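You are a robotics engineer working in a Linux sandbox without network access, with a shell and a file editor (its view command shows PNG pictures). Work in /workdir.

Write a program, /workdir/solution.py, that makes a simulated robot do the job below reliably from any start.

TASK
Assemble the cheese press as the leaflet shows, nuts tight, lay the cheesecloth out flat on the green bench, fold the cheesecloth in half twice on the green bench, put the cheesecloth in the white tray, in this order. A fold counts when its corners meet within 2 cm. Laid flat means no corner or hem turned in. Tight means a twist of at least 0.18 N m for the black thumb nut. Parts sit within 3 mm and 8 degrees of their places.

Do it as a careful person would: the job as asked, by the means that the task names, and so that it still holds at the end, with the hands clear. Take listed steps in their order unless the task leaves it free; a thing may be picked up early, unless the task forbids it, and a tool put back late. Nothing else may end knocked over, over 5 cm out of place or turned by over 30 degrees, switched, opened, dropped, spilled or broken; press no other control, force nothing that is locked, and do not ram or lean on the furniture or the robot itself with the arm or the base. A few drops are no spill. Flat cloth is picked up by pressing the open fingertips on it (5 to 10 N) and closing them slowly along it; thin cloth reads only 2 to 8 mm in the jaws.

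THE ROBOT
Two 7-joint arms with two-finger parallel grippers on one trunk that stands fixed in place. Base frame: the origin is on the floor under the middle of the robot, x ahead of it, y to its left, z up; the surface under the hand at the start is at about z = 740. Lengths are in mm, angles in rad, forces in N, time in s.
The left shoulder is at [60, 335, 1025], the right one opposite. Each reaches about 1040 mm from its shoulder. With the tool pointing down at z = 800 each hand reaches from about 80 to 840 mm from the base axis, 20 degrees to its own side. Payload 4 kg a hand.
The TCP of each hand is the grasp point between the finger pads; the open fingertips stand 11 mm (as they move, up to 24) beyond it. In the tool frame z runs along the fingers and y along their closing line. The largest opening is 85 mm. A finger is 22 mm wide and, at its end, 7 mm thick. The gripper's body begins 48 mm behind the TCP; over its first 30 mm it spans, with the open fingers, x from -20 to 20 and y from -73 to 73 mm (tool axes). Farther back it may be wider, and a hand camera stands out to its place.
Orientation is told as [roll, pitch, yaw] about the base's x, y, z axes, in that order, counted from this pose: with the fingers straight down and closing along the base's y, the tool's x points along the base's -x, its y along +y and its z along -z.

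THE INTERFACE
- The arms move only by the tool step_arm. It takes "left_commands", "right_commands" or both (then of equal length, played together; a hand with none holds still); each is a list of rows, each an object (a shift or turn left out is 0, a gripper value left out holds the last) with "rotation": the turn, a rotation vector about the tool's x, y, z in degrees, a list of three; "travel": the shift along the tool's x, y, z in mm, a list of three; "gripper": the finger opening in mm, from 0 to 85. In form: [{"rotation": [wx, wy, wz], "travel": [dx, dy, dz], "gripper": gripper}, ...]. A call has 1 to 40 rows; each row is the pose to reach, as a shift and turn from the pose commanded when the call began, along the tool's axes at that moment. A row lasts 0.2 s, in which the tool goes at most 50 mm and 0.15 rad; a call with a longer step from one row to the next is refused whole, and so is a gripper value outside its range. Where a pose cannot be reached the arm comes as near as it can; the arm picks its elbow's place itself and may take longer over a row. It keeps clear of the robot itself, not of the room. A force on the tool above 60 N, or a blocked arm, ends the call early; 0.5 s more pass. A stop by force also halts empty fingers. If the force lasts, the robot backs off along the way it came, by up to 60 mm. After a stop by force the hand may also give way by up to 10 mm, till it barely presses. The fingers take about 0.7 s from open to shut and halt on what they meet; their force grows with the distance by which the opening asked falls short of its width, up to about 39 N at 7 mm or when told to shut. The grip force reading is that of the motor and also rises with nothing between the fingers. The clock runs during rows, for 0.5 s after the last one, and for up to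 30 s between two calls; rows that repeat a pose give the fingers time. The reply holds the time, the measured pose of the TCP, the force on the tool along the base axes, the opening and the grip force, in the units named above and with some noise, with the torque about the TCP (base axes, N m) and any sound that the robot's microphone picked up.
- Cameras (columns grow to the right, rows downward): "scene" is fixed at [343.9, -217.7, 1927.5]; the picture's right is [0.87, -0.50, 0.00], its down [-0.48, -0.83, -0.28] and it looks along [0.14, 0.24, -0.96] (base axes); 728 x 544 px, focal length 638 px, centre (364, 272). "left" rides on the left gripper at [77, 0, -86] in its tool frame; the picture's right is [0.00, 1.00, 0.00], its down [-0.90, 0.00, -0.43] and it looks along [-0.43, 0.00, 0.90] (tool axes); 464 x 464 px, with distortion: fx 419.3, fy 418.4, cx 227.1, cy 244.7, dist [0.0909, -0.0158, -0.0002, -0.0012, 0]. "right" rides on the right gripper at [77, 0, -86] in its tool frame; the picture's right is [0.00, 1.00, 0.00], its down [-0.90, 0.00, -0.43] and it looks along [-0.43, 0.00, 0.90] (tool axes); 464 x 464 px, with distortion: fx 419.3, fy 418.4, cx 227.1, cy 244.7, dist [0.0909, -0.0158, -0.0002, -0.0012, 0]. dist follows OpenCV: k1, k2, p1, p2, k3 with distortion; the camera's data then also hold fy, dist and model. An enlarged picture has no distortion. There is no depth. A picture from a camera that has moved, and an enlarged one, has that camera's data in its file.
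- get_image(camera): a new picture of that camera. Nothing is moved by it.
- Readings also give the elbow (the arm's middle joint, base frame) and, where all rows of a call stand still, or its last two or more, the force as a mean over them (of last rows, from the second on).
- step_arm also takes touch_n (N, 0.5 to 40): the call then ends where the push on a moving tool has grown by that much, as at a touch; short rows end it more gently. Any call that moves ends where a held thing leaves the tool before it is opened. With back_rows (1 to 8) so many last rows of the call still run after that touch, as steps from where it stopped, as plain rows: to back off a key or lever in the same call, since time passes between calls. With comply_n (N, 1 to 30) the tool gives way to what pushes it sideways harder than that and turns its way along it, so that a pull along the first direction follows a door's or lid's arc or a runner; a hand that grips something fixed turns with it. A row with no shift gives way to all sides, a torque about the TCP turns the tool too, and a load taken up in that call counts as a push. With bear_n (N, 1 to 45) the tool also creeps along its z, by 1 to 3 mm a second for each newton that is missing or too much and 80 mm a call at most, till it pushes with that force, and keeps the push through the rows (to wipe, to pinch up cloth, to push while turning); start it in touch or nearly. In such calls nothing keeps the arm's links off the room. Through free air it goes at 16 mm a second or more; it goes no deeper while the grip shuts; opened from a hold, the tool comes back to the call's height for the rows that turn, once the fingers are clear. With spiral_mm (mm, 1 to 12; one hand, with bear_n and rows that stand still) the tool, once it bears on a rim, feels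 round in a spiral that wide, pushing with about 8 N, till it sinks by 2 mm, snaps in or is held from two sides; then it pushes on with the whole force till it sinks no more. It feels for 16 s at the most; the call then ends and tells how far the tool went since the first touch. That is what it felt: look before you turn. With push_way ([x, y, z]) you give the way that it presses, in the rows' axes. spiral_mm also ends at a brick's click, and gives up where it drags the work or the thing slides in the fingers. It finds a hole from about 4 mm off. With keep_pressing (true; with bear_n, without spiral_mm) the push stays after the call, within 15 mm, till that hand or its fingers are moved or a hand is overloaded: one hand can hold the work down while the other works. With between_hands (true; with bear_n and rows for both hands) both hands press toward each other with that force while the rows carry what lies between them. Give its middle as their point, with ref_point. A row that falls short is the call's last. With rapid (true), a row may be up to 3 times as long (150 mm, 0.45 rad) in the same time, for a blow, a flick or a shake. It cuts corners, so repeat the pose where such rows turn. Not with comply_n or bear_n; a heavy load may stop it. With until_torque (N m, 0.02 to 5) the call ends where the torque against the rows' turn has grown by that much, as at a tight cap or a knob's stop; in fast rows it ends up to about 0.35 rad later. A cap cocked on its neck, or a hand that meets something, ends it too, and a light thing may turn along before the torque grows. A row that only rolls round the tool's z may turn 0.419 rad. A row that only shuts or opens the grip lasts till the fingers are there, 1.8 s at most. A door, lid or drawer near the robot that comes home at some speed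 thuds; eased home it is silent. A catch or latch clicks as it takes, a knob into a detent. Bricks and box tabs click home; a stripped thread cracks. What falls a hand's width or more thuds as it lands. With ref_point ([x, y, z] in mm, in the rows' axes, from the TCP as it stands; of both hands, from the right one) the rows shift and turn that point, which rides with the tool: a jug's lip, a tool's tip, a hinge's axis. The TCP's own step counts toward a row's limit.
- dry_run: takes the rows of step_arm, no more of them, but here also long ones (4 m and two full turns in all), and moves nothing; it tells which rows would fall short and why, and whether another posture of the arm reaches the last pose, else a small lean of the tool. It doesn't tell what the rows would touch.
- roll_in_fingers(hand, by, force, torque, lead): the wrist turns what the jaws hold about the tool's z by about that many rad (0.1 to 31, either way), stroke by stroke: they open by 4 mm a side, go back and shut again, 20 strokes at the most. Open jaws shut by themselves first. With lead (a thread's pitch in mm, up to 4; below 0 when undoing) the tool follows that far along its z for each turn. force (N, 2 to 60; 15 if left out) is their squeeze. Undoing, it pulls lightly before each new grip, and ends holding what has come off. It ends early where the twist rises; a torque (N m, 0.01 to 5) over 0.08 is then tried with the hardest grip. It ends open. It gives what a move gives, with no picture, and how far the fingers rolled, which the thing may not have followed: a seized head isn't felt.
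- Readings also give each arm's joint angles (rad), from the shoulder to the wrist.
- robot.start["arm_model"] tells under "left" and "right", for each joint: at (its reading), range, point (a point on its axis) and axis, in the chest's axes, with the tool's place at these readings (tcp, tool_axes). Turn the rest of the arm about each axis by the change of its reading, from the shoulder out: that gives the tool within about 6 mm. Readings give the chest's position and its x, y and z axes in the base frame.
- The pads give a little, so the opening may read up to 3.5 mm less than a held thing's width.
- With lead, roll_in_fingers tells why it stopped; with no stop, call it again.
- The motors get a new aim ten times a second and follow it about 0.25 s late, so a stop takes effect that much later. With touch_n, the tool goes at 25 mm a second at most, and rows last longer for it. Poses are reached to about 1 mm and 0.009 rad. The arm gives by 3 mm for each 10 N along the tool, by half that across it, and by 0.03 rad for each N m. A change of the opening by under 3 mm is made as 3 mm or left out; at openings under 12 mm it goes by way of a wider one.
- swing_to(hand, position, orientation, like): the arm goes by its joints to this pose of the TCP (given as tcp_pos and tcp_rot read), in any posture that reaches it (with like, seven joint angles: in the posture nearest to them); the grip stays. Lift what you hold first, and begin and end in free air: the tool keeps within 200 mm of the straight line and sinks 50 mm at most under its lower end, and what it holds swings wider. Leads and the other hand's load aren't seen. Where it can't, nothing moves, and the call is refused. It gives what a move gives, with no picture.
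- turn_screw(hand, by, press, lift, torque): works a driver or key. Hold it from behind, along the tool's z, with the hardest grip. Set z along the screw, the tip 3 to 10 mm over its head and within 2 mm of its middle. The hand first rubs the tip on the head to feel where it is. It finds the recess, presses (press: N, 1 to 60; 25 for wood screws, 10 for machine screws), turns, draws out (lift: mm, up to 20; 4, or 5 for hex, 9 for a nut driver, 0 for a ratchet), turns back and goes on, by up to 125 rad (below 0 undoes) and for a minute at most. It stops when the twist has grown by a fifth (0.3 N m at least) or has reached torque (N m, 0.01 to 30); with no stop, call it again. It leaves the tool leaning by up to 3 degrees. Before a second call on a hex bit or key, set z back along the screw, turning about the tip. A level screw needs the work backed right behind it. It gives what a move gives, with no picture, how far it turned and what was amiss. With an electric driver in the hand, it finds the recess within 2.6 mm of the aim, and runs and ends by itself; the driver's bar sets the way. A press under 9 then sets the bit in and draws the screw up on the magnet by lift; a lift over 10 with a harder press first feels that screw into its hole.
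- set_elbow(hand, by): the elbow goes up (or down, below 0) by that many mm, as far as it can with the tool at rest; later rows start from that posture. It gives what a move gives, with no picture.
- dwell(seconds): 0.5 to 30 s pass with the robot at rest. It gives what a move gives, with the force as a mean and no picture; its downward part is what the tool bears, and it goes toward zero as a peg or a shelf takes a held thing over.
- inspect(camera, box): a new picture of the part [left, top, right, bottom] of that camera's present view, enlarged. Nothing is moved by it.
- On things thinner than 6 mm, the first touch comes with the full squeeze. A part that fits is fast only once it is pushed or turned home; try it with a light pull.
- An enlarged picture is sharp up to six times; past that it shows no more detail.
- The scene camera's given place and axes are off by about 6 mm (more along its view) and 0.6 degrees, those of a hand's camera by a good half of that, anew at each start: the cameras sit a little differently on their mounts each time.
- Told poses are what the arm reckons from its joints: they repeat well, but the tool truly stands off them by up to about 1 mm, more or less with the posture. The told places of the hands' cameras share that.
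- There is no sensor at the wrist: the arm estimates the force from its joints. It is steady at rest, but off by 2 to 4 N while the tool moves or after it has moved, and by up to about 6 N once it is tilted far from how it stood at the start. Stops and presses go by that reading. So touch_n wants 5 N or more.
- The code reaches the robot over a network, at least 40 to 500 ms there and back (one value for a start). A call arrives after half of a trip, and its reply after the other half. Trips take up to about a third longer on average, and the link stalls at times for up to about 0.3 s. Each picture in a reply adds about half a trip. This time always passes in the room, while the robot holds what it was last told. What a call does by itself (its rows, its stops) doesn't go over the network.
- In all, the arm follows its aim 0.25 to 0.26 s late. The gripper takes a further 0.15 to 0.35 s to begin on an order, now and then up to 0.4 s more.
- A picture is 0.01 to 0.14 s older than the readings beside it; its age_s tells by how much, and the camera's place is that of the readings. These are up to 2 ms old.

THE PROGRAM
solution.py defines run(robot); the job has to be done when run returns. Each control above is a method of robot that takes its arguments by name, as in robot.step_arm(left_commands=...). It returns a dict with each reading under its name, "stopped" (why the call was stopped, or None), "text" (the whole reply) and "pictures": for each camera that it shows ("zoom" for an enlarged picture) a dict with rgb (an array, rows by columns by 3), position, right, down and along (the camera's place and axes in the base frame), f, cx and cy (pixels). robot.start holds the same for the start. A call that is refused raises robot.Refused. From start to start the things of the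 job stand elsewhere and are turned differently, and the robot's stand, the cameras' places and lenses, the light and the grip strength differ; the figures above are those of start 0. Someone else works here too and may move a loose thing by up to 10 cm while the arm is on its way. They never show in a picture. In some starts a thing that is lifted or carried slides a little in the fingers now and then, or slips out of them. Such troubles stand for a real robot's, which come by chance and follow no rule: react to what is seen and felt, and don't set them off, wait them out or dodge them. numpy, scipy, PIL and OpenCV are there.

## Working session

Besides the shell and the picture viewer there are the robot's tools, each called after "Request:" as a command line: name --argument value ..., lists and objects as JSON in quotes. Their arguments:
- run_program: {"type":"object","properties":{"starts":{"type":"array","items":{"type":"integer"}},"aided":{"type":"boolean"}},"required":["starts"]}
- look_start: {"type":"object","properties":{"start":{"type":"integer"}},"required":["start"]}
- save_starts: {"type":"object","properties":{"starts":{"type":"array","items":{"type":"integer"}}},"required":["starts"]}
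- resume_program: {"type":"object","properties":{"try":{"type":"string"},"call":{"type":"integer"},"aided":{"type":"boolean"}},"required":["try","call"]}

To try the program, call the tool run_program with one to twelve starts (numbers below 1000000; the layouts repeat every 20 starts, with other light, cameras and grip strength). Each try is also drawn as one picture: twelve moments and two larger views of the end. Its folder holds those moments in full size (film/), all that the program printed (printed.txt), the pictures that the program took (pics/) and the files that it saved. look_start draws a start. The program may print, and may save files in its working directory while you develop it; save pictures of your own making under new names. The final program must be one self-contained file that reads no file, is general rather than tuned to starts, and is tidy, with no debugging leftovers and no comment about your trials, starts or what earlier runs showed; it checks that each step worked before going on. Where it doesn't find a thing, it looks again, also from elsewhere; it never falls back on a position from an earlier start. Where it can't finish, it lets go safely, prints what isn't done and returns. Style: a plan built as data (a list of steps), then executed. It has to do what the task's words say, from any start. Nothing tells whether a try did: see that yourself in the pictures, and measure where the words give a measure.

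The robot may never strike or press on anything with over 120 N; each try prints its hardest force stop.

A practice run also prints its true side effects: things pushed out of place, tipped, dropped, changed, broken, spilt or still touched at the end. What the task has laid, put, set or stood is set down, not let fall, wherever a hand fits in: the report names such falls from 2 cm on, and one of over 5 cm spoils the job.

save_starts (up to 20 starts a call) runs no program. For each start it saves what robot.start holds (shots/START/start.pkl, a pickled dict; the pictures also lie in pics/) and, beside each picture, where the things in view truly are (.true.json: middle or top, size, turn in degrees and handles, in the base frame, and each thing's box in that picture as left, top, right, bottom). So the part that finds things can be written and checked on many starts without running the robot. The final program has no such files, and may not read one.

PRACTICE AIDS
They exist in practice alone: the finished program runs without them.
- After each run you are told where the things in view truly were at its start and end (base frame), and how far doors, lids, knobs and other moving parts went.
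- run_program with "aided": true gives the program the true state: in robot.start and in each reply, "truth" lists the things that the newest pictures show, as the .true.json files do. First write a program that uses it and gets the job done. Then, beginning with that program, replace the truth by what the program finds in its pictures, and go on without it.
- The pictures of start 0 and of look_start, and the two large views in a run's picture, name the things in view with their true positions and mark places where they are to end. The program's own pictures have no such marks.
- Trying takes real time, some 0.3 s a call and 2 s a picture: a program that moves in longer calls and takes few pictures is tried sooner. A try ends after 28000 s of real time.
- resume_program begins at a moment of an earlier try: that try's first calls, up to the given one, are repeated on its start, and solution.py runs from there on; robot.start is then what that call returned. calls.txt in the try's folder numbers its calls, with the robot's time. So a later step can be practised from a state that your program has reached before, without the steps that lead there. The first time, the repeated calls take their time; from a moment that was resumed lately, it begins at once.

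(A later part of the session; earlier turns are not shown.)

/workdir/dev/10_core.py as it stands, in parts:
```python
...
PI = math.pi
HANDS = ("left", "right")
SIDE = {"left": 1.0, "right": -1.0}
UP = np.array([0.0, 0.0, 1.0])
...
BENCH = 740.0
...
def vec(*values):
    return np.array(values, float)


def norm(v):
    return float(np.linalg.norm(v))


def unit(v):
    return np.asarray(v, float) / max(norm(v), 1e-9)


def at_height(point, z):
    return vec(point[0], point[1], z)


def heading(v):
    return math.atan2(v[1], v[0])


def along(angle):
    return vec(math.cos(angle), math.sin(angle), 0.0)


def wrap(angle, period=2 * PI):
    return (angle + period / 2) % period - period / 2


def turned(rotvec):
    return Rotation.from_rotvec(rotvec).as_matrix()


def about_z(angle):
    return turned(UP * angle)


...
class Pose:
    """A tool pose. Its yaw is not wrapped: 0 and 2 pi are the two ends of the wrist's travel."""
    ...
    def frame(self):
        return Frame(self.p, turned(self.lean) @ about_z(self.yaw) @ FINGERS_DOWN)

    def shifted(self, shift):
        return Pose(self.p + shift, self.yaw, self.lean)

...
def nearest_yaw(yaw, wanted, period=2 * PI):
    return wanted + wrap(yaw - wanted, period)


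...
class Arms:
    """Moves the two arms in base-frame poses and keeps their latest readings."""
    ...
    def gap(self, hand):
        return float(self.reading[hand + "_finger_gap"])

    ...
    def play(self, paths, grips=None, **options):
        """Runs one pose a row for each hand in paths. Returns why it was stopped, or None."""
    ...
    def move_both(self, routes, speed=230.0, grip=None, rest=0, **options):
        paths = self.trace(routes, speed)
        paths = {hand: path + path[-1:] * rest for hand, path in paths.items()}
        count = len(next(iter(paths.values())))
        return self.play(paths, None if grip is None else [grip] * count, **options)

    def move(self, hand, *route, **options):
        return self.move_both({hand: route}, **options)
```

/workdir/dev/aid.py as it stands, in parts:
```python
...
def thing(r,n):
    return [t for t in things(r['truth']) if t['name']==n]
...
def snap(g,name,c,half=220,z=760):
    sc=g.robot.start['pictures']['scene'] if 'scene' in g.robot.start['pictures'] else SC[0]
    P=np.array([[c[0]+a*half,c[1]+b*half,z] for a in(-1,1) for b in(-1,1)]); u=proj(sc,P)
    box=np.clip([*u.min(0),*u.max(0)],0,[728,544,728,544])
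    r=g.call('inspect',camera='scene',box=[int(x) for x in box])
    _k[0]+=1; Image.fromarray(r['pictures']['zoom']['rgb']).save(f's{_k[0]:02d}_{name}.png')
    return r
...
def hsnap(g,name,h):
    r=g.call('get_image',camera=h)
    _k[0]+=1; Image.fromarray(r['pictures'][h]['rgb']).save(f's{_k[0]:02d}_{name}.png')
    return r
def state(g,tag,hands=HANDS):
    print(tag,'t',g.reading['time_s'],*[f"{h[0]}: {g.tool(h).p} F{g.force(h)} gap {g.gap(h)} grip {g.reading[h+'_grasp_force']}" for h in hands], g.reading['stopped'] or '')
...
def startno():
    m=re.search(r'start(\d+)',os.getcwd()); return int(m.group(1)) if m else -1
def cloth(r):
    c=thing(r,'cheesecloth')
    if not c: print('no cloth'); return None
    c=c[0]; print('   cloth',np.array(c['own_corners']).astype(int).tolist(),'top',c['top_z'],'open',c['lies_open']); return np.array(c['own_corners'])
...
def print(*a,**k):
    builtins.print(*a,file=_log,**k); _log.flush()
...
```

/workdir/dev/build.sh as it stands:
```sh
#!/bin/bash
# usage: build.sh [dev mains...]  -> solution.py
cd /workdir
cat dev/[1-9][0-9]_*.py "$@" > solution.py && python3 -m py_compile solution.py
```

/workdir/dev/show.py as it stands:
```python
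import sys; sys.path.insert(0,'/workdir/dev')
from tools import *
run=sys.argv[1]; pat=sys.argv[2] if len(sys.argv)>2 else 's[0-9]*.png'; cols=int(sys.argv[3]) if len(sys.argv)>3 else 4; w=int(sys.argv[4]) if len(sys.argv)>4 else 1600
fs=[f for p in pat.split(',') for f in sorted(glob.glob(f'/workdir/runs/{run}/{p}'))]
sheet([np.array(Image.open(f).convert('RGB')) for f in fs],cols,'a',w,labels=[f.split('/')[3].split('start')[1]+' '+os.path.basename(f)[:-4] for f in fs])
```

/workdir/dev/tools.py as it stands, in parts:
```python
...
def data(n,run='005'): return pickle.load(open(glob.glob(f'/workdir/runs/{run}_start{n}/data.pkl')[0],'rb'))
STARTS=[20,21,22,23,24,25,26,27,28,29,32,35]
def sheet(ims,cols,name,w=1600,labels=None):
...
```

View /workdir/v/a.png

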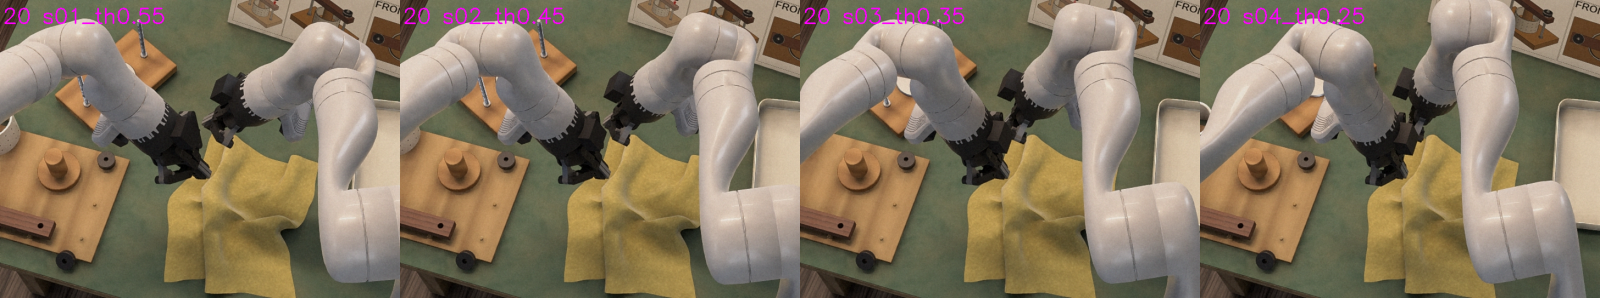

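```bash
cd /workdir; cat > dev/main_c6.py <<'EOF'
def tip(gap): return float(np.interp(gap,[0,20,40,60,85],[24.3,23.8,22.2,18.8,11]))
def low(P,gap):
    th=norm(P.lean); return tip(gap)*math.cos(th)+11*math.sin(th)
def pinch(g,spots,opening,need=1.2,thick=0,force=7,floor=BENCH):
  for attempt in range(2):
    P0=next(iter(spots.values()))[0]; z=floor+low(P0,opening)+thick
    way={'push_way':(P0.frame.R.T@-UP).tolist()} if norm(P0.lean)>.05 else {}
    g.move_both({h:[p.at(805),p.at(z+8),p.at(z+4),p.at(z+1)] for h,(p,d) in spots.items()},grip=opening)
    g.play({h:[p.at(z+1)]*4 for h,(p,d) in spots.items()},bear_n=force,**way); state(g,'bear',list(spots))
    gaps=list(np.linspace(opening,14,5)[1:])+[0,0,0,0]
    g.play({h:[g.aim[h].shifted(d*(opening-w)/2) for w in gaps] for h,(p,d) in spots.items()},gaps,bear_n=force,**way); state(g,'shut',list(spots))
    spots={h:(p.shifted(d*5),d) for h,(p,d) in spots.items() if g.gap(h)<need}
    if not spots: return
    for h in spots: hsnap(g,'missed',h); g.move(h,g.aim[h].at(790),grip=opening); hsnap(g,'missed2',h)
def park(g,hands=HANDS):
    g.move_both({h:[g.aim[h].at(900),Pose(vec(330,450*SIDE[h],1000),g.aim[h].yaw)] for h in hands})
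def arc(A,b,height,rel,n=12,floor=BENCH):
    out=[]; a=A.p
    for s in np.linspace(0,1,n+1)[1:]:
        t=(1-math.cos(s*PI))/2; P=a+(b-a)*t; P[2]=floor+low(A,0)+height*math.sin(s*PI)+rel*t
        out.append(Pose(P,A.yaw,A.lean))
    return out
def letgo(g,D,wide=55,extra=0,**k):
    gaps=list(np.linspace(14,wide,5))+[wide]
    g.play({h:[g.aim[h].shifted(d*(w/2+extra*(w-14)/(wide-14))) for w in gaps] for h,d in D.items()},gaps,**k)
def run(robot):
    g=Arms(robot); n=startno(); v=(n//20-1)%7
    opening,out,hem=38,-2,4
    rel1,ex1,rel2,ex2,hem2,carry=[(15,0,15,0,4,'two'),(30,0,25,0,4,'corner'),(8,15,10,15,8,'two'),(20,15,15,15,8,'corner'),(4,0,6,0,4,'two'),(4,25,6,20,8,'corner'),(45,0,35,0,8,'two')][v]
    print('variant',rel1,ex1,rel2,ex2,hem2,carry)
    K=cloth(robot.start); mid=vec(440,35,760); tray=thing(robot.start,'white tray')[0]
    def spot(h,corner,d,s,want=PI,hem=hem,lean=np.zeros(3),out=out):
        yaw=nearest_yaw(heading(d),want,PI); return Pose(corner+d*hem+s*(out+opening/2),yaw,lean),s
    nl,nr=K[2],K[3]
    e=unit(at_height(nl-nr,0)); f=vec(e[1],-e[0],0)
    S={'left':spot('left',nl,turned(UP*.2)@f,turned(UP*.2)@-e),'right':spot('right',nr,f,e)}
    g.move_both({h:[S[h][0].at(1000)] for h in HANDS})
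    pinch(g,S,opening)
    W=310-2*(out+opening)
    def line(x,z,w=W,lean=0): return {h:Pose(vec(x,35+SIDE[h]*w/2,z),PI,vec(0,-lean,0)) for h in HANDS}
    def route(*L): return {h:[l[h] for l in L] for h in HANDS}
    g.move_both({h:[g.aim[h].at(800)] for h in HANDS},speed=100)
    g.move_both(route(line(330,900,W-10),line(480,1085),line(640,1085,W,.2)),speed=200,rest=1)
    g.move_both(route(line(640,1060,W,.2),line(380,810),line(330,777),line(280,775)),speed=150,rest=1); state(g,'laid')
    letgo(g,{h:vec(0,SIDE[h],0) for h in HANDS})
    park(g); K=cloth(snap(g,'flat',mid,220))
    fr,fl,nl,nr=K
    e=unit(at_height(fl-fr,0)); d=vec(e[1],-e[0],0)
    S={'left':spot('left',nl,d,-e),'right':spot('right',nr,d,e)}
    g.move_both({h:[S[h][0].at(900)] for h in HANDS})
    pinch(g,S,opening)
    goal={'left':fl,'right':fr}
    g.move_both({h:arc(g.aim[h],goal[h]-e*SIDE[h]*(out+opening)+d*0,110,rel1) for h in HANDS},speed=130,rest=1); state(g,'over')
    letgo(g,{h:e*SIDE[h] for h in HANDS},extra=ex1)
    park(g); K=cloth(snap(g,'fold1',mid+d*75,190)); print('miss',(K[3]-K[0])[:2],(K[2]-K[1])[:2])
    TH=.38
    def scissor(h,corner,d,s,hem,out=-4):
        return spot(h,corner,d,s,PI+SIDE[h]*PI/2,hem,TH*np.cross(UP,e*SIDE[h]),out)
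    far=K[1]+d*max(0,(K[2]-K[1])@d); near=(K[1]+d*((K[2]-K[1])@d)/2)-d*154
    S={'left':scissor('left',near,-e,d,hem2),'right':scissor('right',far,-e,-d,hem2+4)}
    g.move_both({h:[S[h][0].at(930).shifted(e*60*SIDE[h]),S[h][0].at(860)] for h in HANDS})
    pinch(g,S,opening,thick=2)
    sh=K[0]-K[1]
    g.move_both({h:arc(g.aim[h],at_height(S[h][0].p+S[h][1]*19+sh+e*(hem2+4*(h=='right')),0),110,rel2) for h in HANDS},speed=130,rest=1); state(g,'over2'); hsnap(g,'o2','right')
    letgo(g,{h:-d*SIDE[h] for h in HANDS},extra=ex2)
    park(g); K=cloth(snap(g,'fold2',mid+d*75-e*75,130)); print('spread',max(norm((a-b)[:2]) for a in K for b in K))
    T=vec(*tray['centre']); ty=math.radians(tray['yaw'])
    a=along(nearest_yaw(ty,heading(-e),PI/2)); b=np.cross(UP,a); dy=wrap(heading(a)-heading(-e))
    C=K.mean(0); far=C+d*max((K-C)@d); near=near+sh
    if carry=='two':
        S={'left':scissor('left',near,e,d,8),'right':scissor('right',far,e,-d,8)}
        g.move_both({h:[S[h][0].at(930).shifted(e*60*SIDE[h]),S[h][0].at(860)] for h in HANDS})
        pinch(g,S,opening,thick=4)
        A=dict(g.aim); M=(A['left'].p+A['right'].p)/2
        def at(P,z,turn,more=0): 
            return {h:Pose(at_height(P+about_z(turn)@(A[h].p-M),z),A[h].yaw+turn,about_z(turn)@A[h].lean*(1+more*(h=='left'))) for h in HANDS}
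        g.move_both(route(at(M+e*10,820,0),at(M+e*60,900,0),at(M+e*100,965,0),at(T-a*85,965,dy,.5),at(T-a*85,915,dy,.5),at(T-a*20,850,dy,.7),at(T+a*40,800,dy,.9),at(T+a*70,783,dy,1)),speed=130,rest=1); state(g,'tray')
        letgo(g,{h:-b*SIDE[h] for h in HANDS},50)
    else:
        P,s=spot('right',far,e,-d,PI/2,8,out=-4)
        g.move('right',P.at(900)); pinch(g,{'right':(P,s)},opening,thick=4)
        A=g.aim['right']; G=T+a*75+b*45
        g.move('right',A.at(785),A.shifted(-e*30).at(812),Pose(at_height(G-a*30,812),A.yaw+dy),Pose(at_height(G,783),A.yaw+dy),speed=110,rest=1)
        state(g,'tray',['right']); letgo(g,{'right':b},50)
    park(g); K=cloth(snap(g,'tray',T,150)); print('spread',max(norm((a-b)[:2]) for a in K for b in K))
EOF
dev/build.sh dev/aid.py dev/main_c6.py
```

```text
(no output)
```

Request:
run_program --starts '[35,55,75,95,115,135,155]' --aided true

```text
start 35: the program ran to its end; ended at 118 s after 53 calls; force stops 0; side effects: none; picture: runs/011_start35/film.png
truly, at the start (base frame, mm): cheese press base middle [602.0, 333.0, 810.0], turned 13.0 degrees; cheese hoop middle [368.0, 473.0, 775.0], turned 126.0 degrees; wooden follower middle [390.0, 350.0, 784.0], turned -90.0 degrees; press bar middle [280.0, 410.0, 766.0], turned -90.0 degrees; black thumb nut middle [455.0, 239.0, 753.0], turned 79.0 degrees; black thumb nut middle [401.0, 242.0, 757.0], turned 103.0 degrees; cheesecloth middle [404.0, 48.0, 749.0], its own corners [[528.0, -50.0, 741.0], [552.0, 120.0, 741.0], [261.0, 140.0, 741.0], [279.0, -79.0, 741.0]], 58% lying open; green bench top [613.0, -70.0, 740.0], turned -90.0 degrees; cloth tray top [527.0, -281.0, 744.0], turned -94.0 degrees; white tray middle [527.0, -281.0,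 755.0], turned -94.0 degrees; press parts board middle [350.0, 375.0, 748.0], turned -90.0 degrees; cheese press leaflet middle [881.0, 36.0, 873.0], turned -95.0 degrees
truly, at the end (base frame, mm): cheese press base middle [602.0, 333.0, 810.0], turned 13.0 degrees; cheese hoop middle [368.0, 473.0, 775.0], turned 126.0 degrees; wooden follower middle [390.0, 350.0, 784.0], turned -90.0 degrees; press bar middle [280.0, 410.0, 766.0], turned -90.0 degrees; black thumb nut middle [455.0, 239.0, 753.0], turned 79.0 degrees; black thumb nut middle [401.0, 242.0, 757.0], turned 103.0 degrees; cheesecloth middle [556.0, -247.0, 753.0], its own corners [[594.0, -165.0, 741.0], [575.0, -273.0, 747.0], [577.0, -384.0, 768.0], [619.0, -172.0, 744.0]], 35% lying open; green bench top [613.0, -70.0, 740.0], turned -90.0 degrees; cloth tray top [525.0, -286.0, 744.0], turned -94.0 degrees; press parts board middle [350.0, 375.0, 748.0], turned -90.0 degrees; white tray middle [525.0, -286.0, 755.0], turned -94.0 degrees; brown shorts middle [611.0, -532.0, 772.0], its own corners (two of the hem, then the upper outer ends) [[568.0, -493.0, 741.0], [588.0, -600.0, 741.0], [616.0, -611.0, 763.0], [525.0, -500.0, 741.0]], the middle of its top edge [624.0, -612.0, 791.0], 21% lying open

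start 55: the program ran to its end; ended at 114 s after 44 calls; force stops 0; side effects: none; picture: runs/011_start55/film.png
truly, at the start (base frame, mm): cheese press base middle [602.0, 333.0, 810.0], turned 13.0 degrees; cheese hoop middle [368.0, 473.0, 775.0], turned 126.0 degrees; wooden follower middle [390.0, 350.0, 784.0], turned -90.0 degrees; press bar middle [280.0, 410.0, 766.0], turned -90.0 degrees; black thumb nut middle [455.0, 240.0, 753.0], turned 79.0 degrees; black thumb nut middle [401.0, 242.0, 757.0], turned 103.0 degrees; cheesecloth middle [404.0, 48.0, 749.0], its own corners [[528.0, -50.0, 741.0], [552.0, 120.0, 741.0], [261.0, 140.0, 741.0], [279.0, -79.0, 741.0]], 58% lying open; green bench top [613.0, -70.0, 740.0], turned -90.0 degrees; cloth tray top [527.0, -281.0, 744.0], turned -94.0 degrees; white tray middle [527.0, -281.0, 755.0], turned -94.0 degrees; press parts board middle [350.0, 375.0, 748.0], turned -90.0 degrees
truly, at the end (base frame, mm): cheese press base middle [602.0, 333.0, 810.0], turned 13.0 degrees; cheese hoop middle [368.0, 473.0, 775.0], turned 126.0 degrees; wooden follower middle [390.0, 350.0, 784.0], turned -90.0 degrees; press bar middle [280.0, 410.0, 766.0], turned -90.0 degrees; black thumb nut middle [455.0, 240.0, 753.0], turned 79.0 degrees; black thumb nut middle [401.0, 242.0, 757.0], turned 103.0 degrees; cheesecloth middle [575.0, -280.0, 755.0], its own corners [[579.0, -139.0, 759.0], [615.0, -285.0, 755.0], [563.0, -328.0, 745.0], [594.0, -169.0, 755.0]], 31% lying open; green bench top [613.0, -70.0, 740.0], turned -90.0 degrees; cloth tray top [527.0, -281.0, 744.0], turned -94.0 degrees; press parts board middle [350.0, 375.0, 748.0], turned -90.0 degrees; white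 tray middle [527.0, -281.0, 755.0], turned -94.0 degrees; brown shorts middle [611.0, -532.0, 772.0], its own corners (two of the hem, then the upper outer ends) [[568.0, -493.0, 741.0], [588.0, -599.0, 741.0], [616.0, -611.0, 763.0], [525.0, -500.0, 741.0]], the middle of its top edge [625.0, -612.0, 791.0], 21% lying open

start 75: the program ran to its end; ended at 106 s after 53 calls; force stops 0; side effects: none; picture: runs/011_start75/film.png
truly, at the start (base frame, mm): cheese press base middle [602.0, 333.0, 810.0], turned 13.0 degrees; cheese hoop middle [368.0, 473.0, 775.0], turned 126.0 degrees; wooden follower middle [390.0, 350.0, 784.0], turned -90.0 degrees; press bar middle [280.0, 410.0, 766.0], turned -90.0 degrees; black thumb nut middle [455.0, 239.0, 753.0], turned 79.0 degrees; black thumb nut middle [401.0, 242.0, 757.0], turned 103.0 degrees; cheesecloth middle [404.0, 48.0, 749.0], its own corners [[528.0, -50.0, 741.0], [552.0, 120.0, 741.0], [261.0, 140.0, 741.0], [279.0, -79.0, 741.0]], 58% lying open; green bench top [613.0, -70.0, 740.0], turned -90.0 degrees; cloth tray top [527.0, -281.0, 744.0], turned -94.0 degrees; press parts board middle [350.0, 375.0, 748.0], turned -90.0 degrees; white tray middle [527.0, -281.0, 755.0], turned -94.0 degrees
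truly, at the end (base frame, mm): cheese press base middle [602.0, 333.0, 810.0], turned 13.0 degrees; cheese hoop middle [368.0, 473.0, 775.0], turned 126.0 degrees; wooden follower middle [390.0, 350.0, 784.0], turned -90.0 degrees; press bar middle [280.0, 410.0, 766.0], turned -90.0 degrees; black thumb nut middle [455.0, 239.0, 753.0], turned 79.0 degrees; black thumb nut middle [401.0, 242.0, 757.0], turned 103.0 degrees; cheesecloth middle [574.0, -287.0, 758.0], its own corners [[661.0, -164.0, 743.0], [614.0, -243.0, 747.0], [566.0, -397.0, 750.0], [579.0, -342.0, 749.0]], 28% lying open; green bench top [613.0, -70.0, 740.0], turned -90.0 degrees; cloth tray top [526.0, -301.0, 744.0], turned -95.0 degrees; press parts board middle [350.0, 375.0, 748.0], turned -90.0 degrees; white tray middle [526.0, -301.0, 755.0], turned -95.0 degrees; brown shorts middle [611.0, -532.0, 772.0], its own corners (two of the hem, then the upper outer ends) [[568.0, -493.0, 741.0], [588.0, -600.0, 741.0], [616.0, -611.0, 763.0], [525.0, -500.0, 741.0]], the middle of its top edge [624.0, -612.0, 791.0], 21% lying open

start 95: the program ran to its end; ended at 111 s after 44 calls; force stops 0; side effects: none; picture: runs/011_start95/film.png
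truly, at the start (base frame, mm): cheese press base middle [602.0, 333.0, 810.0], turned 13.0 degrees; cheese hoop middle [368.0, 473.0, 775.0], turned 126.0 degrees; wooden follower middle [390.0, 350.0, 784.0], turned -90.0 degrees; press bar middle [280.0, 410.0, 766.0], turned -90.0 degrees; black thumb nut middle [455.0, 240.0, 753.0], turned 79.0 degrees; black thumb nut middle [401.0, 242.0, 757.0], turned 103.0 degrees; cheesecloth middle [404.0, 48.0, 749.0], its own corners [[528.0, -50.0, 741.0], [552.0, 120.0, 741.0], [261.0, 140.0, 741.0], [279.0, -79.0, 741.0]], 58% lying open; green bench top [613.0, -70.0, 740.0], turned -90.0 degrees; cloth tray top [527.0, -281.0, 744.0], turned -94.0 degrees; press parts board middle [350.0, 375.0, 748.0], turned -90.0 degrees; white tray middle [527.0, -281.0, 755.0], turned -94.0 degrees
truly, at the end (base frame, mm): cheese press base middle [602.0, 333.0, 810.0], turned 13.0 degrees; cheese hoop middle [368.0, 473.0, 775.0], turned 126.0 degrees; wooden follower middle [390.0, 350.0, 784.0], turned -90.0 degrees; press bar middle [280.0, 410.0, 766.0], turned -90.0 degrees; black thumb nut middle [455.0, 240.0, 753.0], turned 79.0 degrees; black thumb nut middle [401.0, 242.0, 757.0], turned 103.0 degrees; cheesecloth middle [555.0, -291.0, 753.0], its own corners [[579.0, -221.0, 745.0], [564.0, -153.0, 755.0], [585.0, -210.0, 746.0], [598.0, -301.0, 745.0]], 28% lying open; green bench top [613.0, -70.0, 740.0], turned -90.0 degrees; cloth tray top [526.0, -295.0, 744.0], turned -95.0 degrees; press parts board middle [350.0, 375.0, 748.0], turned -90.0 degrees; white tray middle [526.0, -295.0, 755.0], turned -95.0 degrees; brown shorts middle [611.0, -532.0, 772.0], its own corners (two of the hem, then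 the upper outer ends) [[568.0, -493.0, 741.0], [588.0, -599.0, 741.0], [616.0, -611.0, 763.0], [525.0, -500.0, 741.0]], the middle of its top edge [625.0, -612.0, 791.0], 21% lying open

start 115: the program ran to its end; ended at 110 s after 56 calls; force stops 0; side effects: none; picture: runs/011_start115/film.png
truly, at the start (base frame, mm): cheese press base middle [602.0, 333.0, 810.0], turned 13.0 degrees; cheese hoop middle [368.0, 473.0, 775.0], turned 126.0 degrees; wooden follower middle [390.0, 350.0, 784.0], turned -90.0 degrees; press bar middle [280.0, 410.0, 766.0], turned -90.0 degrees; black thumb nut middle [455.0, 240.0, 753.0], turned 79.0 degrees; black thumb nut middle [401.0, 242.0, 757.0], turned 103.0 degrees; cheesecloth middle [404.0, 48.0, 749.0], its own corners [[528.0, -50.0, 741.0], [552.0, 120.0, 741.0], [261.0, 140.0, 741.0], [279.0, -79.0, 741.0]], 58% lying open; green bench top [613.0, -70.0, 740.0], turned -90.0 degrees; cloth tray top [527.0, -281.0, 744.0], turned -94.0 degrees; press parts board middle [350.0, 375.0, 748.0], turned -90.0 degrees; white tray middle [527.0, -281.0, 755.0], turned -94.0 degrees
truly, at the end (base frame, mm): cheese press base middle [602.0, 333.0, 810.0], turned 13.0 degrees; cheese hoop middle [368.0, 473.0, 775.0], turned 126.0 degrees; wooden follower middle [390.0, 350.0, 784.0], turned -90.0 degrees; press bar middle [280.0, 410.0, 766.0], turned -90.0 degrees; black thumb nut middle [455.0, 240.0, 753.0], turned 79.0 degrees; black thumb nut middle [401.0, 242.0, 757.0], turned 103.0 degrees; cheesecloth middle [576.0, -149.0, 757.0], its own corners [[584.0, -18.0, 747.0], [636.0, -266.0, 749.0], [595.0, -145.0, 741.0], [594.0, -19.0, 741.0]], 36% lying open; green bench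 top [613.0, -70.0, 740.0], turned -90.0 degrees; cloth tray top [527.0, -281.0, 744.0], turned -94.0 degrees; press parts board middle [350.0, 375.0, 748.0], turned -90.0 degrees; white tray middle [527.0, -281.0, 755.0], turned -94.0 degrees; brown shorts middle [611.0, -532.0, 772.0], its own corners (two of the hem, then the upper outer ends) [[568.0, -493.0, 741.0], [588.0, -599.0, 741.0], [616.0, -611.0, 763.0], [525.0, -500.0, 741.0]], the middle of its top edge [625.0, -612.0, 791.0], 21% lying open

start 135: the program ran to its end; ended at 102 s after 44 calls; force stops 0; side effects: none; picture: runs/011_start135/film.png
truly, at the start (base frame, mm): cheese press base middle [602.0, 333.0, 810.0], turned 13.0 degrees; cheese hoop middle [368.0, 473.0, 775.0], turned 126.0 degrees; wooden follower middle [390.0, 350.0, 784.0], turned -90.0 degrees; press bar middle [280.0, 410.0, 766.0], turned -90.0 degrees; black thumb nut middle [455.0, 239.0, 753.0], turned 79.0 degrees; black thumb nut middle [401.0, 242.0, 757.0], turned 103.0 degrees; cheesecloth middle [404.0, 48.0, 749.0], its own corners [[528.0, -50.0, 741.0], [552.0, 120.0, 741.0], [261.0, 140.0, 741.0], [279.0, -79.0, 741.0]], 58% lying open; green bench top [613.0, -70.0, 740.0], turned -90.0 degrees; cloth tray top [527.0, -281.0, 744.0], turned -94.0 degrees; press parts board middle [350.0, 375.0, 748.0], turned -90.0 degrees; white tray middle [527.0, -281.0, 755.0], turned -94.0 degrees
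truly, at the end (base frame, mm): cheese press base middle [602.0, 333.0, 810.0], turned 13.0 degrees; cheese hoop middle [368.0, 473.0, 775.0], turned 126.0 degrees; wooden follower middle [390.0, 350.0, 784.0], turned -90.0 degrees; press bar middle [280.0, 410.0, 766.0], turned -90.0 degrees; black thumb nut middle [455.0, 239.0, 753.0], turned 79.0 degrees; black thumb nut middle [401.0, 242.0, 757.0], turned 103.0 degrees; cheesecloth middle [544.0, -347.0, 755.0], its own corners [[571.0, -203.0, 747.0], [516.0, -331.0, 748.0], [575.0, -314.0, 790.0], [564.0, -399.0, 745.0]], 26% lying open; green bench top [613.0, -70.0, 740.0], turned -90.0 degrees; cloth tray top [524.0, -308.0, 744.0], turned -95.0 degrees; press parts board middle [350.0, 375.0, 748.0], turned -90.0 degrees; white tray middle [524.0, -308.0, 755.0], turned -95.0 degrees; brown shorts middle [610.0, -533.0, 772.0], its own corners (two of the hem, then the upper outer ends) [[568.0, -493.0, 741.0], [588.0, -600.0, 741.0], [616.0, -611.0, 763.0], [524.0, -500.0, 741.0]], the middle of its top edge [624.0, -613.0, 791.0], 21% lying open

start 155: the program ran to its end; ended at 107 s after 53 calls; force stops 0; side effects: none; picture: runs/011_start155/film.png
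truly, at the start (base frame, mm): cheese press base middle [602.0, 333.0, 810.0], turned 13.0 degrees; cheese hoop middle [368.0, 473.0, 775.0], turned 126.0 degrees; wooden follower middle [390.0, 350.0, 784.0], turned -90.0 degrees; press bar middle [280.0, 410.0, 766.0], turned -90.0 degrees; black thumb nut middle [455.0, 239.0, 753.0], turned 79.0 degrees; black thumb nut middle [401.0, 242.0, 757.0], turned 103.0 degrees; cheesecloth middle [404.0, 48.0, 749.0], its own corners [[528.0, -50.0, 741.0], [552.0, 120.0, 741.0], [261.0, 140.0, 741.0], [279.0, -79.0, 741.0]], 58% lying open; green bench top [613.0, -70.0, 740.0], turned -90.0 degrees; cloth tray top [527.0, -281.0, 744.0], turned -94.0 degrees; press parts board middle [350.0, 375.0, 748.0], turned -90.0 degrees; white tray middle [527.0, -281.0, 755.0], turned -94.0 degrees
truly, at the end (base frame, mm): cheese press base middle [602.0, 333.0, 810.0], turned 13.0 degrees; cheese hoop middle [368.0, 473.0, 775.0], turned 126.0 degrees; wooden follower middle [390.0, 350.0, 784.0], turned -90.0 degrees; press bar middle [280.0, 410.0, 766.0], turned -90.0 degrees; black thumb nut middle [455.0, 239.0, 753.0], turned 79.0 degrees; black thumb nut middle [401.0, 242.0, 757.0], turned 103.0 degrees; cheesecloth middle [576.0, -288.0, 758.0], its own corners [[626.0, -172.0, 771.0], [535.0, -269.0, 757.0], [562.0, -357.0, 789.0], [636.0, -187.0, 746.0]], 31% lying open; green bench top [613.0, -70.0, 740.0], turned -90.0 degrees; cloth tray top [527.0, -281.0, 744.0], turned -94.0 degrees; press parts board middle [350.0, 375.0, 748.0], turned -90.0 degrees; white tray middle [527.0, -281.0, 755.0], turned -94.0 degrees; brown shorts middle [611.0, -532.0, 772.0], its own corners (two of the hem, then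 the upper outer ends) [[568.0, -493.0, 741.0], [588.0, -600.0, 741.0], [616.0, -611.0, 763.0], [525.0, -500.0, 741.0]], the middle of its top edge [624.0, -612.0, 791.0], 21% lying open
```

```bash
cd /workdir; for n in 35 55 75 95 115 135 155; do grep -E "variant|miss|spread|shut|#" runs/011_start$n/log.txt | cut -c1-150 | sed -E 's/F\[[^]]*\]//g; s/grip [0-9.]+//g' | tail -n +1 | awk 'NR==1||NR>3'; done; python3 dev/show.py '011_start*' 's*fold1.png,s*fold2.png' 7 1750
```

```text
variant 15 0 15 0 4 two
miss [14. 22.] [ 0. -7.]
shut t 60.3 l: [464.2 167.1 765.9]  gap 0.0  r: [553.8 164.  767.2]  gap 4.1  
shut t 67.9 l: [472.8 169.2 765.8]  gap 0.0  
spread 41.97618372363071
shut t 94.2 l: [ 452.1 -130.9  765.8]  gap 0.0  r: [ 561.7 -127.7  769.8]  gap 2.0  
shut t 101.7 l: [ 453.5 -129.8  765.8]  gap 0.0  
spread 219.65882636488797
variant 30 0 25 0 4 corner
miss [-5. 17.] [  8. -15.]
shut t 64.1 l: [463.3 181.6 766.8]  gap 0.0  r: [557.9 177.2 768.3]  gap 4.0  
shut t 73.8 l: [472.4 179.8 766.7]  gap 0.0  
spread 150.20652449211386
shut t 102.1 r: [553.1 -82.5 767. ]  gap 2.0  
spread 189.67603960437387
variant 8 15 10 15 8 two
miss [-10.  26.] [ -8. -15.]
shut t 53.8 l: [464.2 168.4 766.2]  gap 0.0  r: [558.  162.4 768.2]  gap 1.6  
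shut t 60.4 l: [471.  169.8 766.3]  gap 0.0  
spread 188.403821617291
shut t 83.9 l: [ 453.4 -126.1  766.2]  gap 0.0  r: [576.8 -91.  769.5]  gap 4.0  
shut t 90.5 l: [ 457.6 -127.4  766.3]  gap 0.0  
spread 251.62273347215668
variant 20 15 15 15 8 corner
miss [ 3. 14.] [-5. -6.]
shut t 64.0 l: [463.2 171.  766.5]  gap 0.0  r: [555.9 166.2 768.2]  gap 6.8  
shut t 73.5 l: [472.1 169.7 767.3]  gap 0.0  
  #32 step_arm: stopped in row 5 (right hand): the held thing left the tool
spread 304.6850833237492
shut t 98.6 r: [556.   44.4 769.2]  gap 1.9  
spread 151.85519418182574
variant 4 0 6 0 4 two
miss [-6. 14.] [ -9. -20.]
shut t 56.6 l: [467.2 174.1 766.1]  gap 0.0  r: [558.1 169.7 767.7]  gap 0.0  
shut t 65.2 l: [472.3 174.1 767.7]  gap 0.0  r: [552.2 168.6 768.4]  gap 3.6  
spread 170.3936618539551
shut t 87.5 l: [ 453.6 -120.8  766. ]  gap 0.0  r: [576.6 -82.6 769.5]  gap 1.7  
shut t 94.3 l: [ 462.3 -120.5  782.3]  gap 0.0  
spread 253.39297543538967
variant 4 25 6 20 8 corner
miss [ 2. 36.] [ 71. -24.]
shut t 58.1 l: [506.4 162.1 767.6]  gap 8.8  r: [631.4 155.2 765.3]  gap 0.0  
shut t 66.3 r: [620.  156.9 766.3]  gap 0.0  
spread 123.3288287465668
shut t 91.3 r: [548.3 -84.9 767.9]  gap 4.4  
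spread 196.1249601657066
variant 45 0 35 0 8 two
miss [-1.  9.] [-11.  -7.]
shut t 55.6 l: [457.9 169.8 766.3]  gap 0.4  r: [552.8 165.3 767.3]  gap 6.7  
shut t 62.3 l: [465.2 169.4 766.2]  gap 0.0  
spread 47.92702786528704
shut t 84.5 l: [ 449.4 -124.1  766. ]  gap 0.0  r: [ 559.4 -114.4  768.7]  gap 3.1  
shut t 91.2 l: [ 455.  -122.9  765.9]  gap 0.0  
spread 195.757503049053
```

View /workdir/v/a.png

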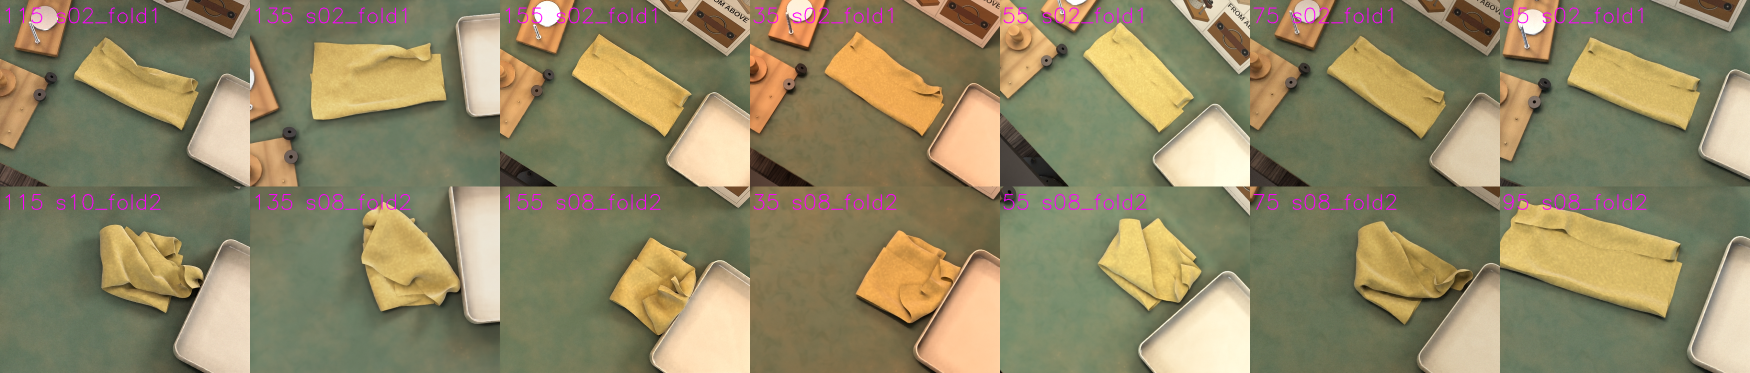

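```bash
cd /workdir; python3 dev/show.py '011_start[357]5' 's0[3-7]*.png' 5 1750; cp v/a.png v/b.png; python3 dev/show.py '011_start*55' 's*fold1.png,s*fold2.png' 2 1400
```

```text
(no output)
```

View /workdir/v/b.png

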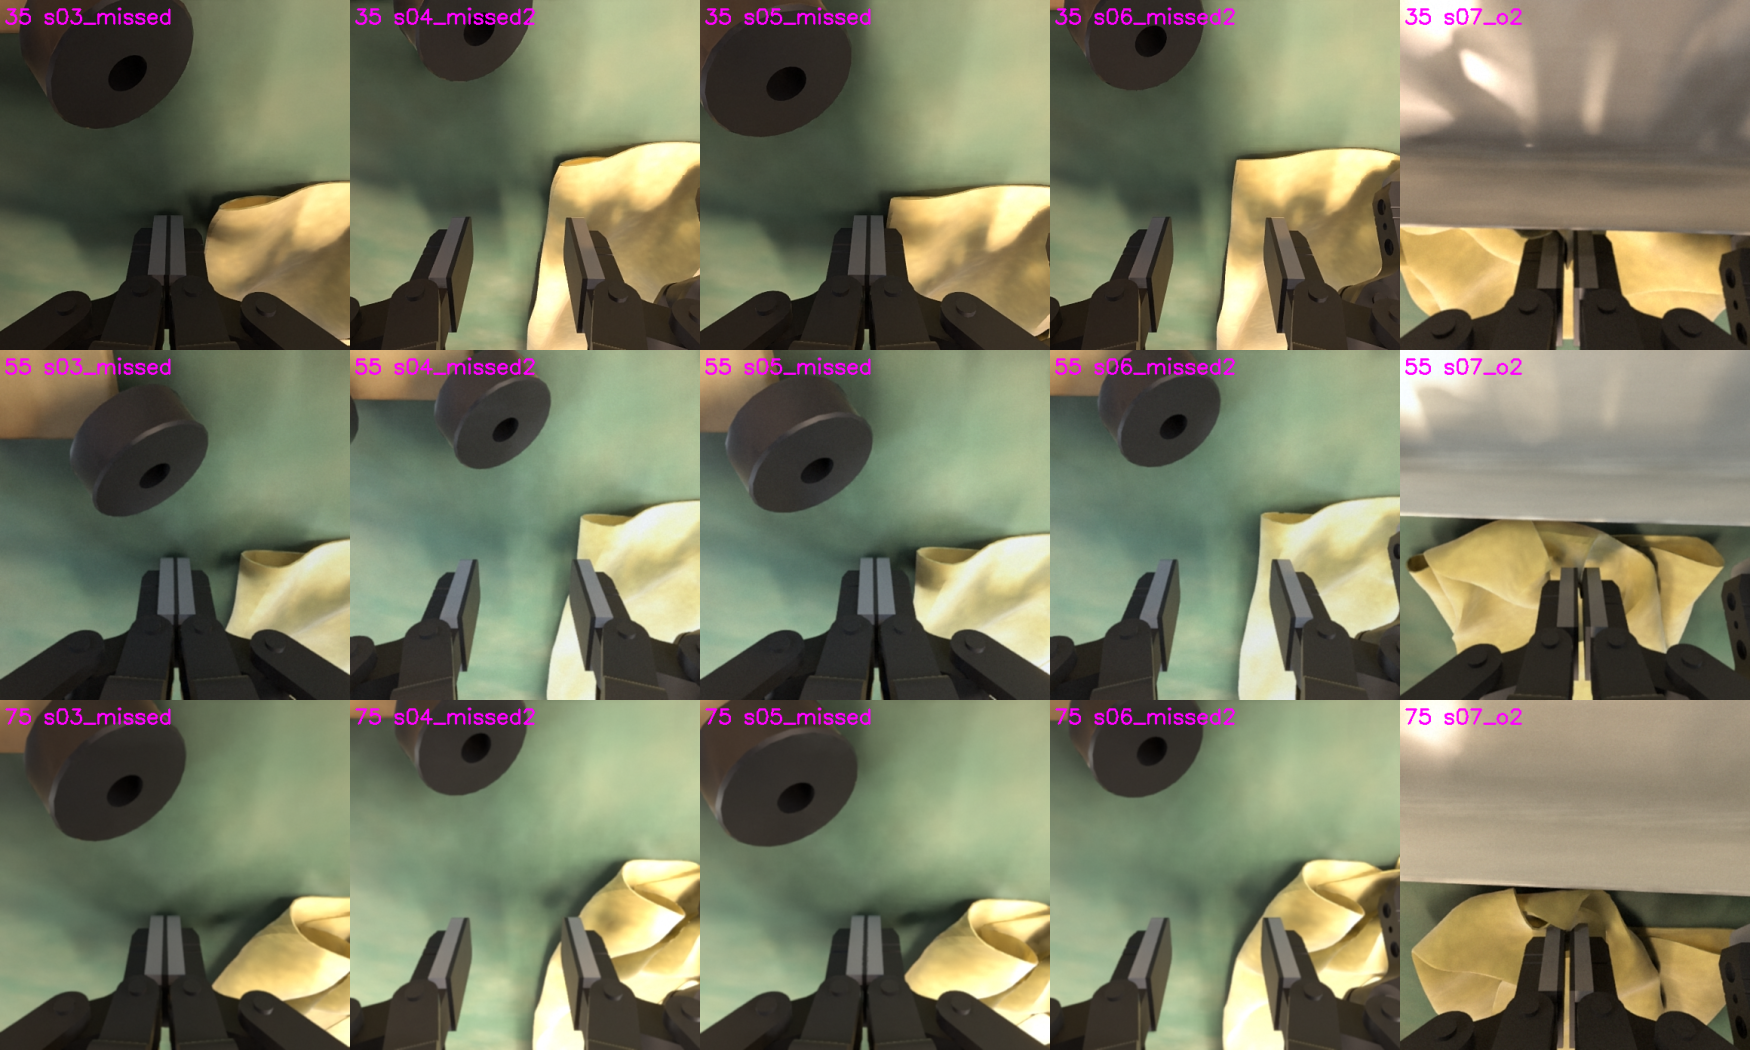

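View /workdir/v/a.png

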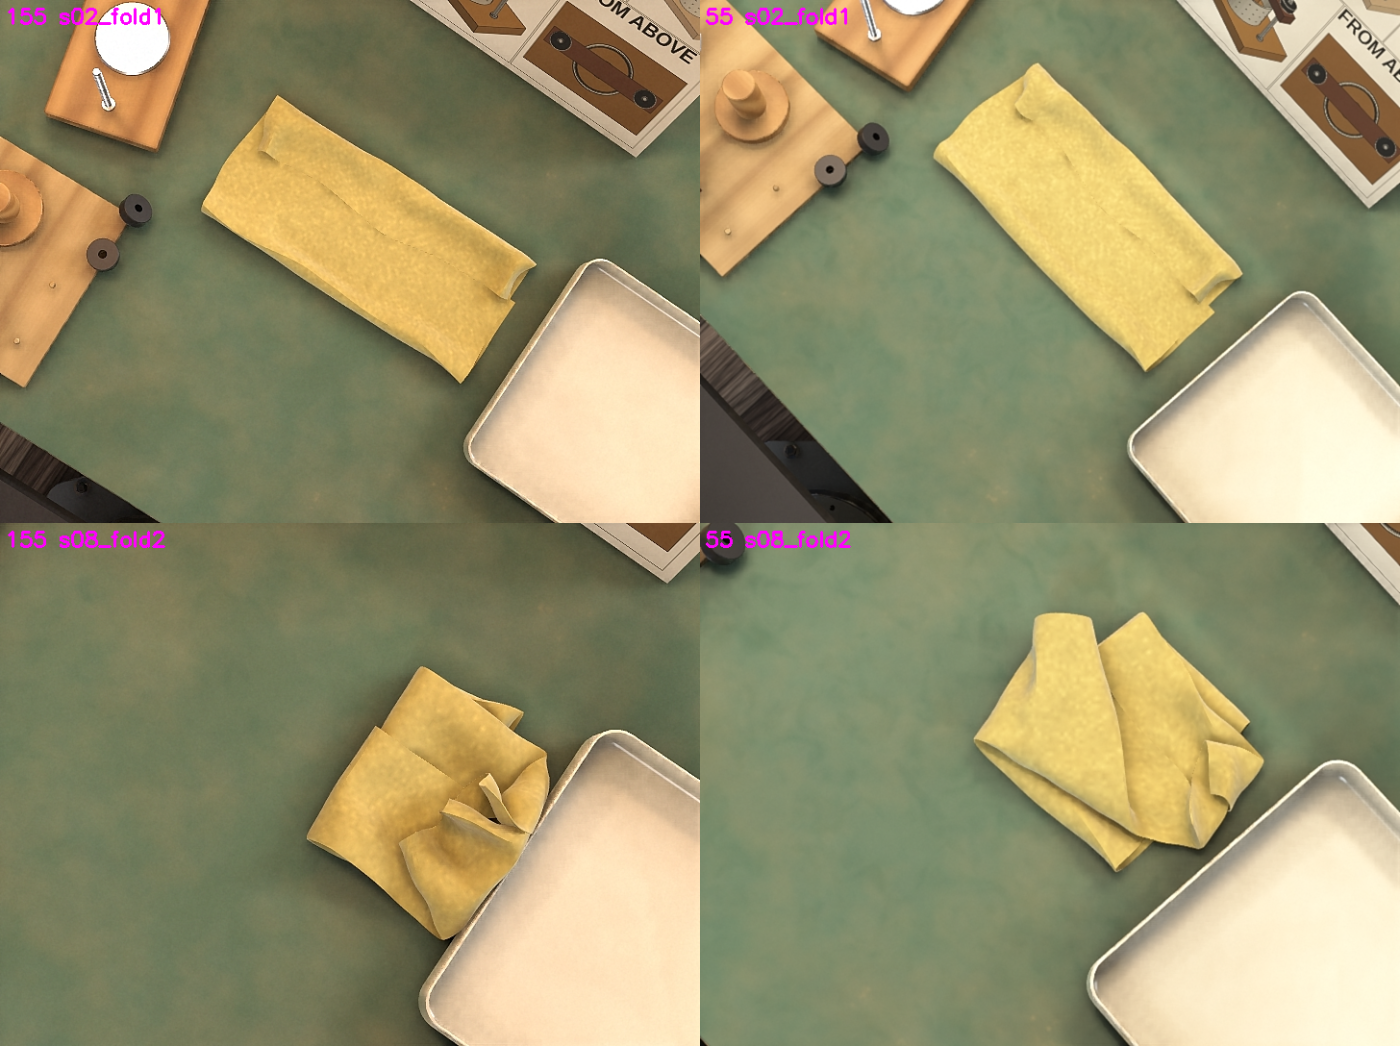

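```bash
cd /workdir; cat > /tmp/col.py <<'EOF'
import sys; sys.path.insert(0,'/workdir/dev')
from tools import *
np.set_printoptions(precision=2,suppress=True,linewidth=200)
def proj(c,P):
    d=np.asarray(P,float)-c['position']; z=d@c['along']
    return np.array([c['cx']+c['f']*(d@c['right'])/z,c['cy']+c['f']*(d@c['down'])/z])
ims=[]
for n in STARTS:
    D=data(n); T=D['truth']; o={t['name']:t for t in T}
    c=D['scene']; L=np.log(cv2.GaussianBlur(c['rgb'].astype('f4'),(0,0),1.2)+4)
    F=np.dstack([L[...,0]-L[...,1],L[...,2]-L[...,1],L[...,1]])
    def at(P,r=3):
        u=proj(c,P).astype(int); return np.median(F[u[1]-r:u[1]+r+1,u[0]-r:u[0]+r+1].reshape(-1,3),0)
    b=o['green bench']['top']; cl=o['cheesecloth']['centre']
    bench=at([b[0]+60,cl[1]-60,740],8)
    bs=o['cheese press base']; a=np.radians(bs['yaw']); 
    print(n,'bench',bench,'cloth',at(cl,12)-bench,'tray',at(o['white tray']['centre'],8)-bench,'base',at([bs['centre'][0]+np.cos(a)*60-np.sin(a)*40,bs['centre'][1]+np.sin(a)*60+np.cos(a)*40,760])-bench,'board',at(np.array(o['press parts board']['centre'])+[-10,-60,0])-bench,'bar',at(o['press bar']['centre'],1)-bench)
    G=F-bench
    if len(ims)<12: ims+= [c['rgb'],np.clip(128+G[...,0]*150,0,255).astype('u1'),np.clip(128+G[...,1]*150,0,255).astype('u1')] if n in(20,23,35,27) else []
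sheet(ims,3,'a',1500)
EOF
python3 /tmp/col.py
```

```text
20 bench [-0.04 -0.29  4.77] cloth [ 0.21 -0.28  0.24] tray [0.06 0.21 0.67] base [ 0.37 -0.14  0.25] board [ 0.29 -0.09  0.35] bar [ 0.38  0.07 -0.05]
21 bench [-0.   -0.29  4.87] cloth [ 0.23 -0.28  0.23] tray [0.07 0.19 0.61] base [ 0.35 -0.13  0.23] board [ 0.3  -0.1   0.21] bar [ 0.38  0.06 -0.16]
22 bench [-0.06 -0.28  4.95] cloth [ 0.21 -0.25  0.24] tray [0.09 0.15 0.58] base [ 0.4  -0.17  0.16] board [ 0.32 -0.12  0.22] bar [ 0.44  0.01 -0.3 ]
23 bench [-0.06 -0.29  4.79] cloth [ 0.22 -0.31  0.39] tray [0.09 0.15 0.65] base [ 0.32 -0.11  0.41] board [ 0.29 -0.11  0.36] bar [ 0.4   0.06 -0.08]
24 bench [-0.06 -0.29  4.63] cloth [ 0.22 -0.28  0.57] tray [0.09 0.17 0.89] base [ 0.38 -0.21  0.42] board [ 0.31 -0.11  0.54] bar [ 0.46  0.03 -0.05]
25 bench [-0.1  -0.2   4.86] cloth [ 0.23 -0.27  0.26] tray [0.16 0.1  0.58] base [ 0.39 -0.2   0.27] board [ 0.42 -0.17 -0.16] bar [ 0.5   0.01 -0.71]
26 bench [-0.05 -0.24  5.02] cloth [ 0.2  -0.27  0.19] tray [0.06 0.18 0.54] base [ 0.34 -0.13  0.22] board [ 0.29 -0.12  0.21] bar [ 0.46  0.04 -0.55]
27 bench [-0.01 -0.29  5.01] cloth [ 0.16 -0.21  0.32] tray [0.02 0.24 0.53] base [ 0.21 -0.05  0.3 ] board [ 0.24 -0.08  0.25] bar [ 0.37  0.03 -0.12]
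28 bench [-0.03 -0.29  4.92] cloth [ 0.21 -0.27  0.32] tray [0.08 0.18 0.56] base [ 0.34 -0.17  0.24] board [ 0.31 -0.13  0.06] bar [ 0.42  0.01 -0.24]
29 bench [-0.12 -0.24  4.83] cloth [ 0.23 -0.3   0.27] tray [0.09 0.2  0.66] base [ 0.38 -0.19  0.23] board [ 0.34 -0.14  0.17] bar [ 0.44  0.01 -0.22]
32 bench [-0.06 -0.24  4.79] cloth [ 0.24 -0.32  0.38] tray [0.11 0.14 0.72] base [ 0.38 -0.2   0.3 ] board [ 0.34 -0.13 -0.01] bar [ 0.44  0.04 -0.49]
35 bench [ 0.12 -0.37  4.86] cloth [ 0.2  -0.29  0.26] tray [0.03 0.15 0.55] base [ 0.25 -0.13  0.32] board [ 0.27 -0.09  0.29] bar [ 0.38  0.06 -0.17]
```

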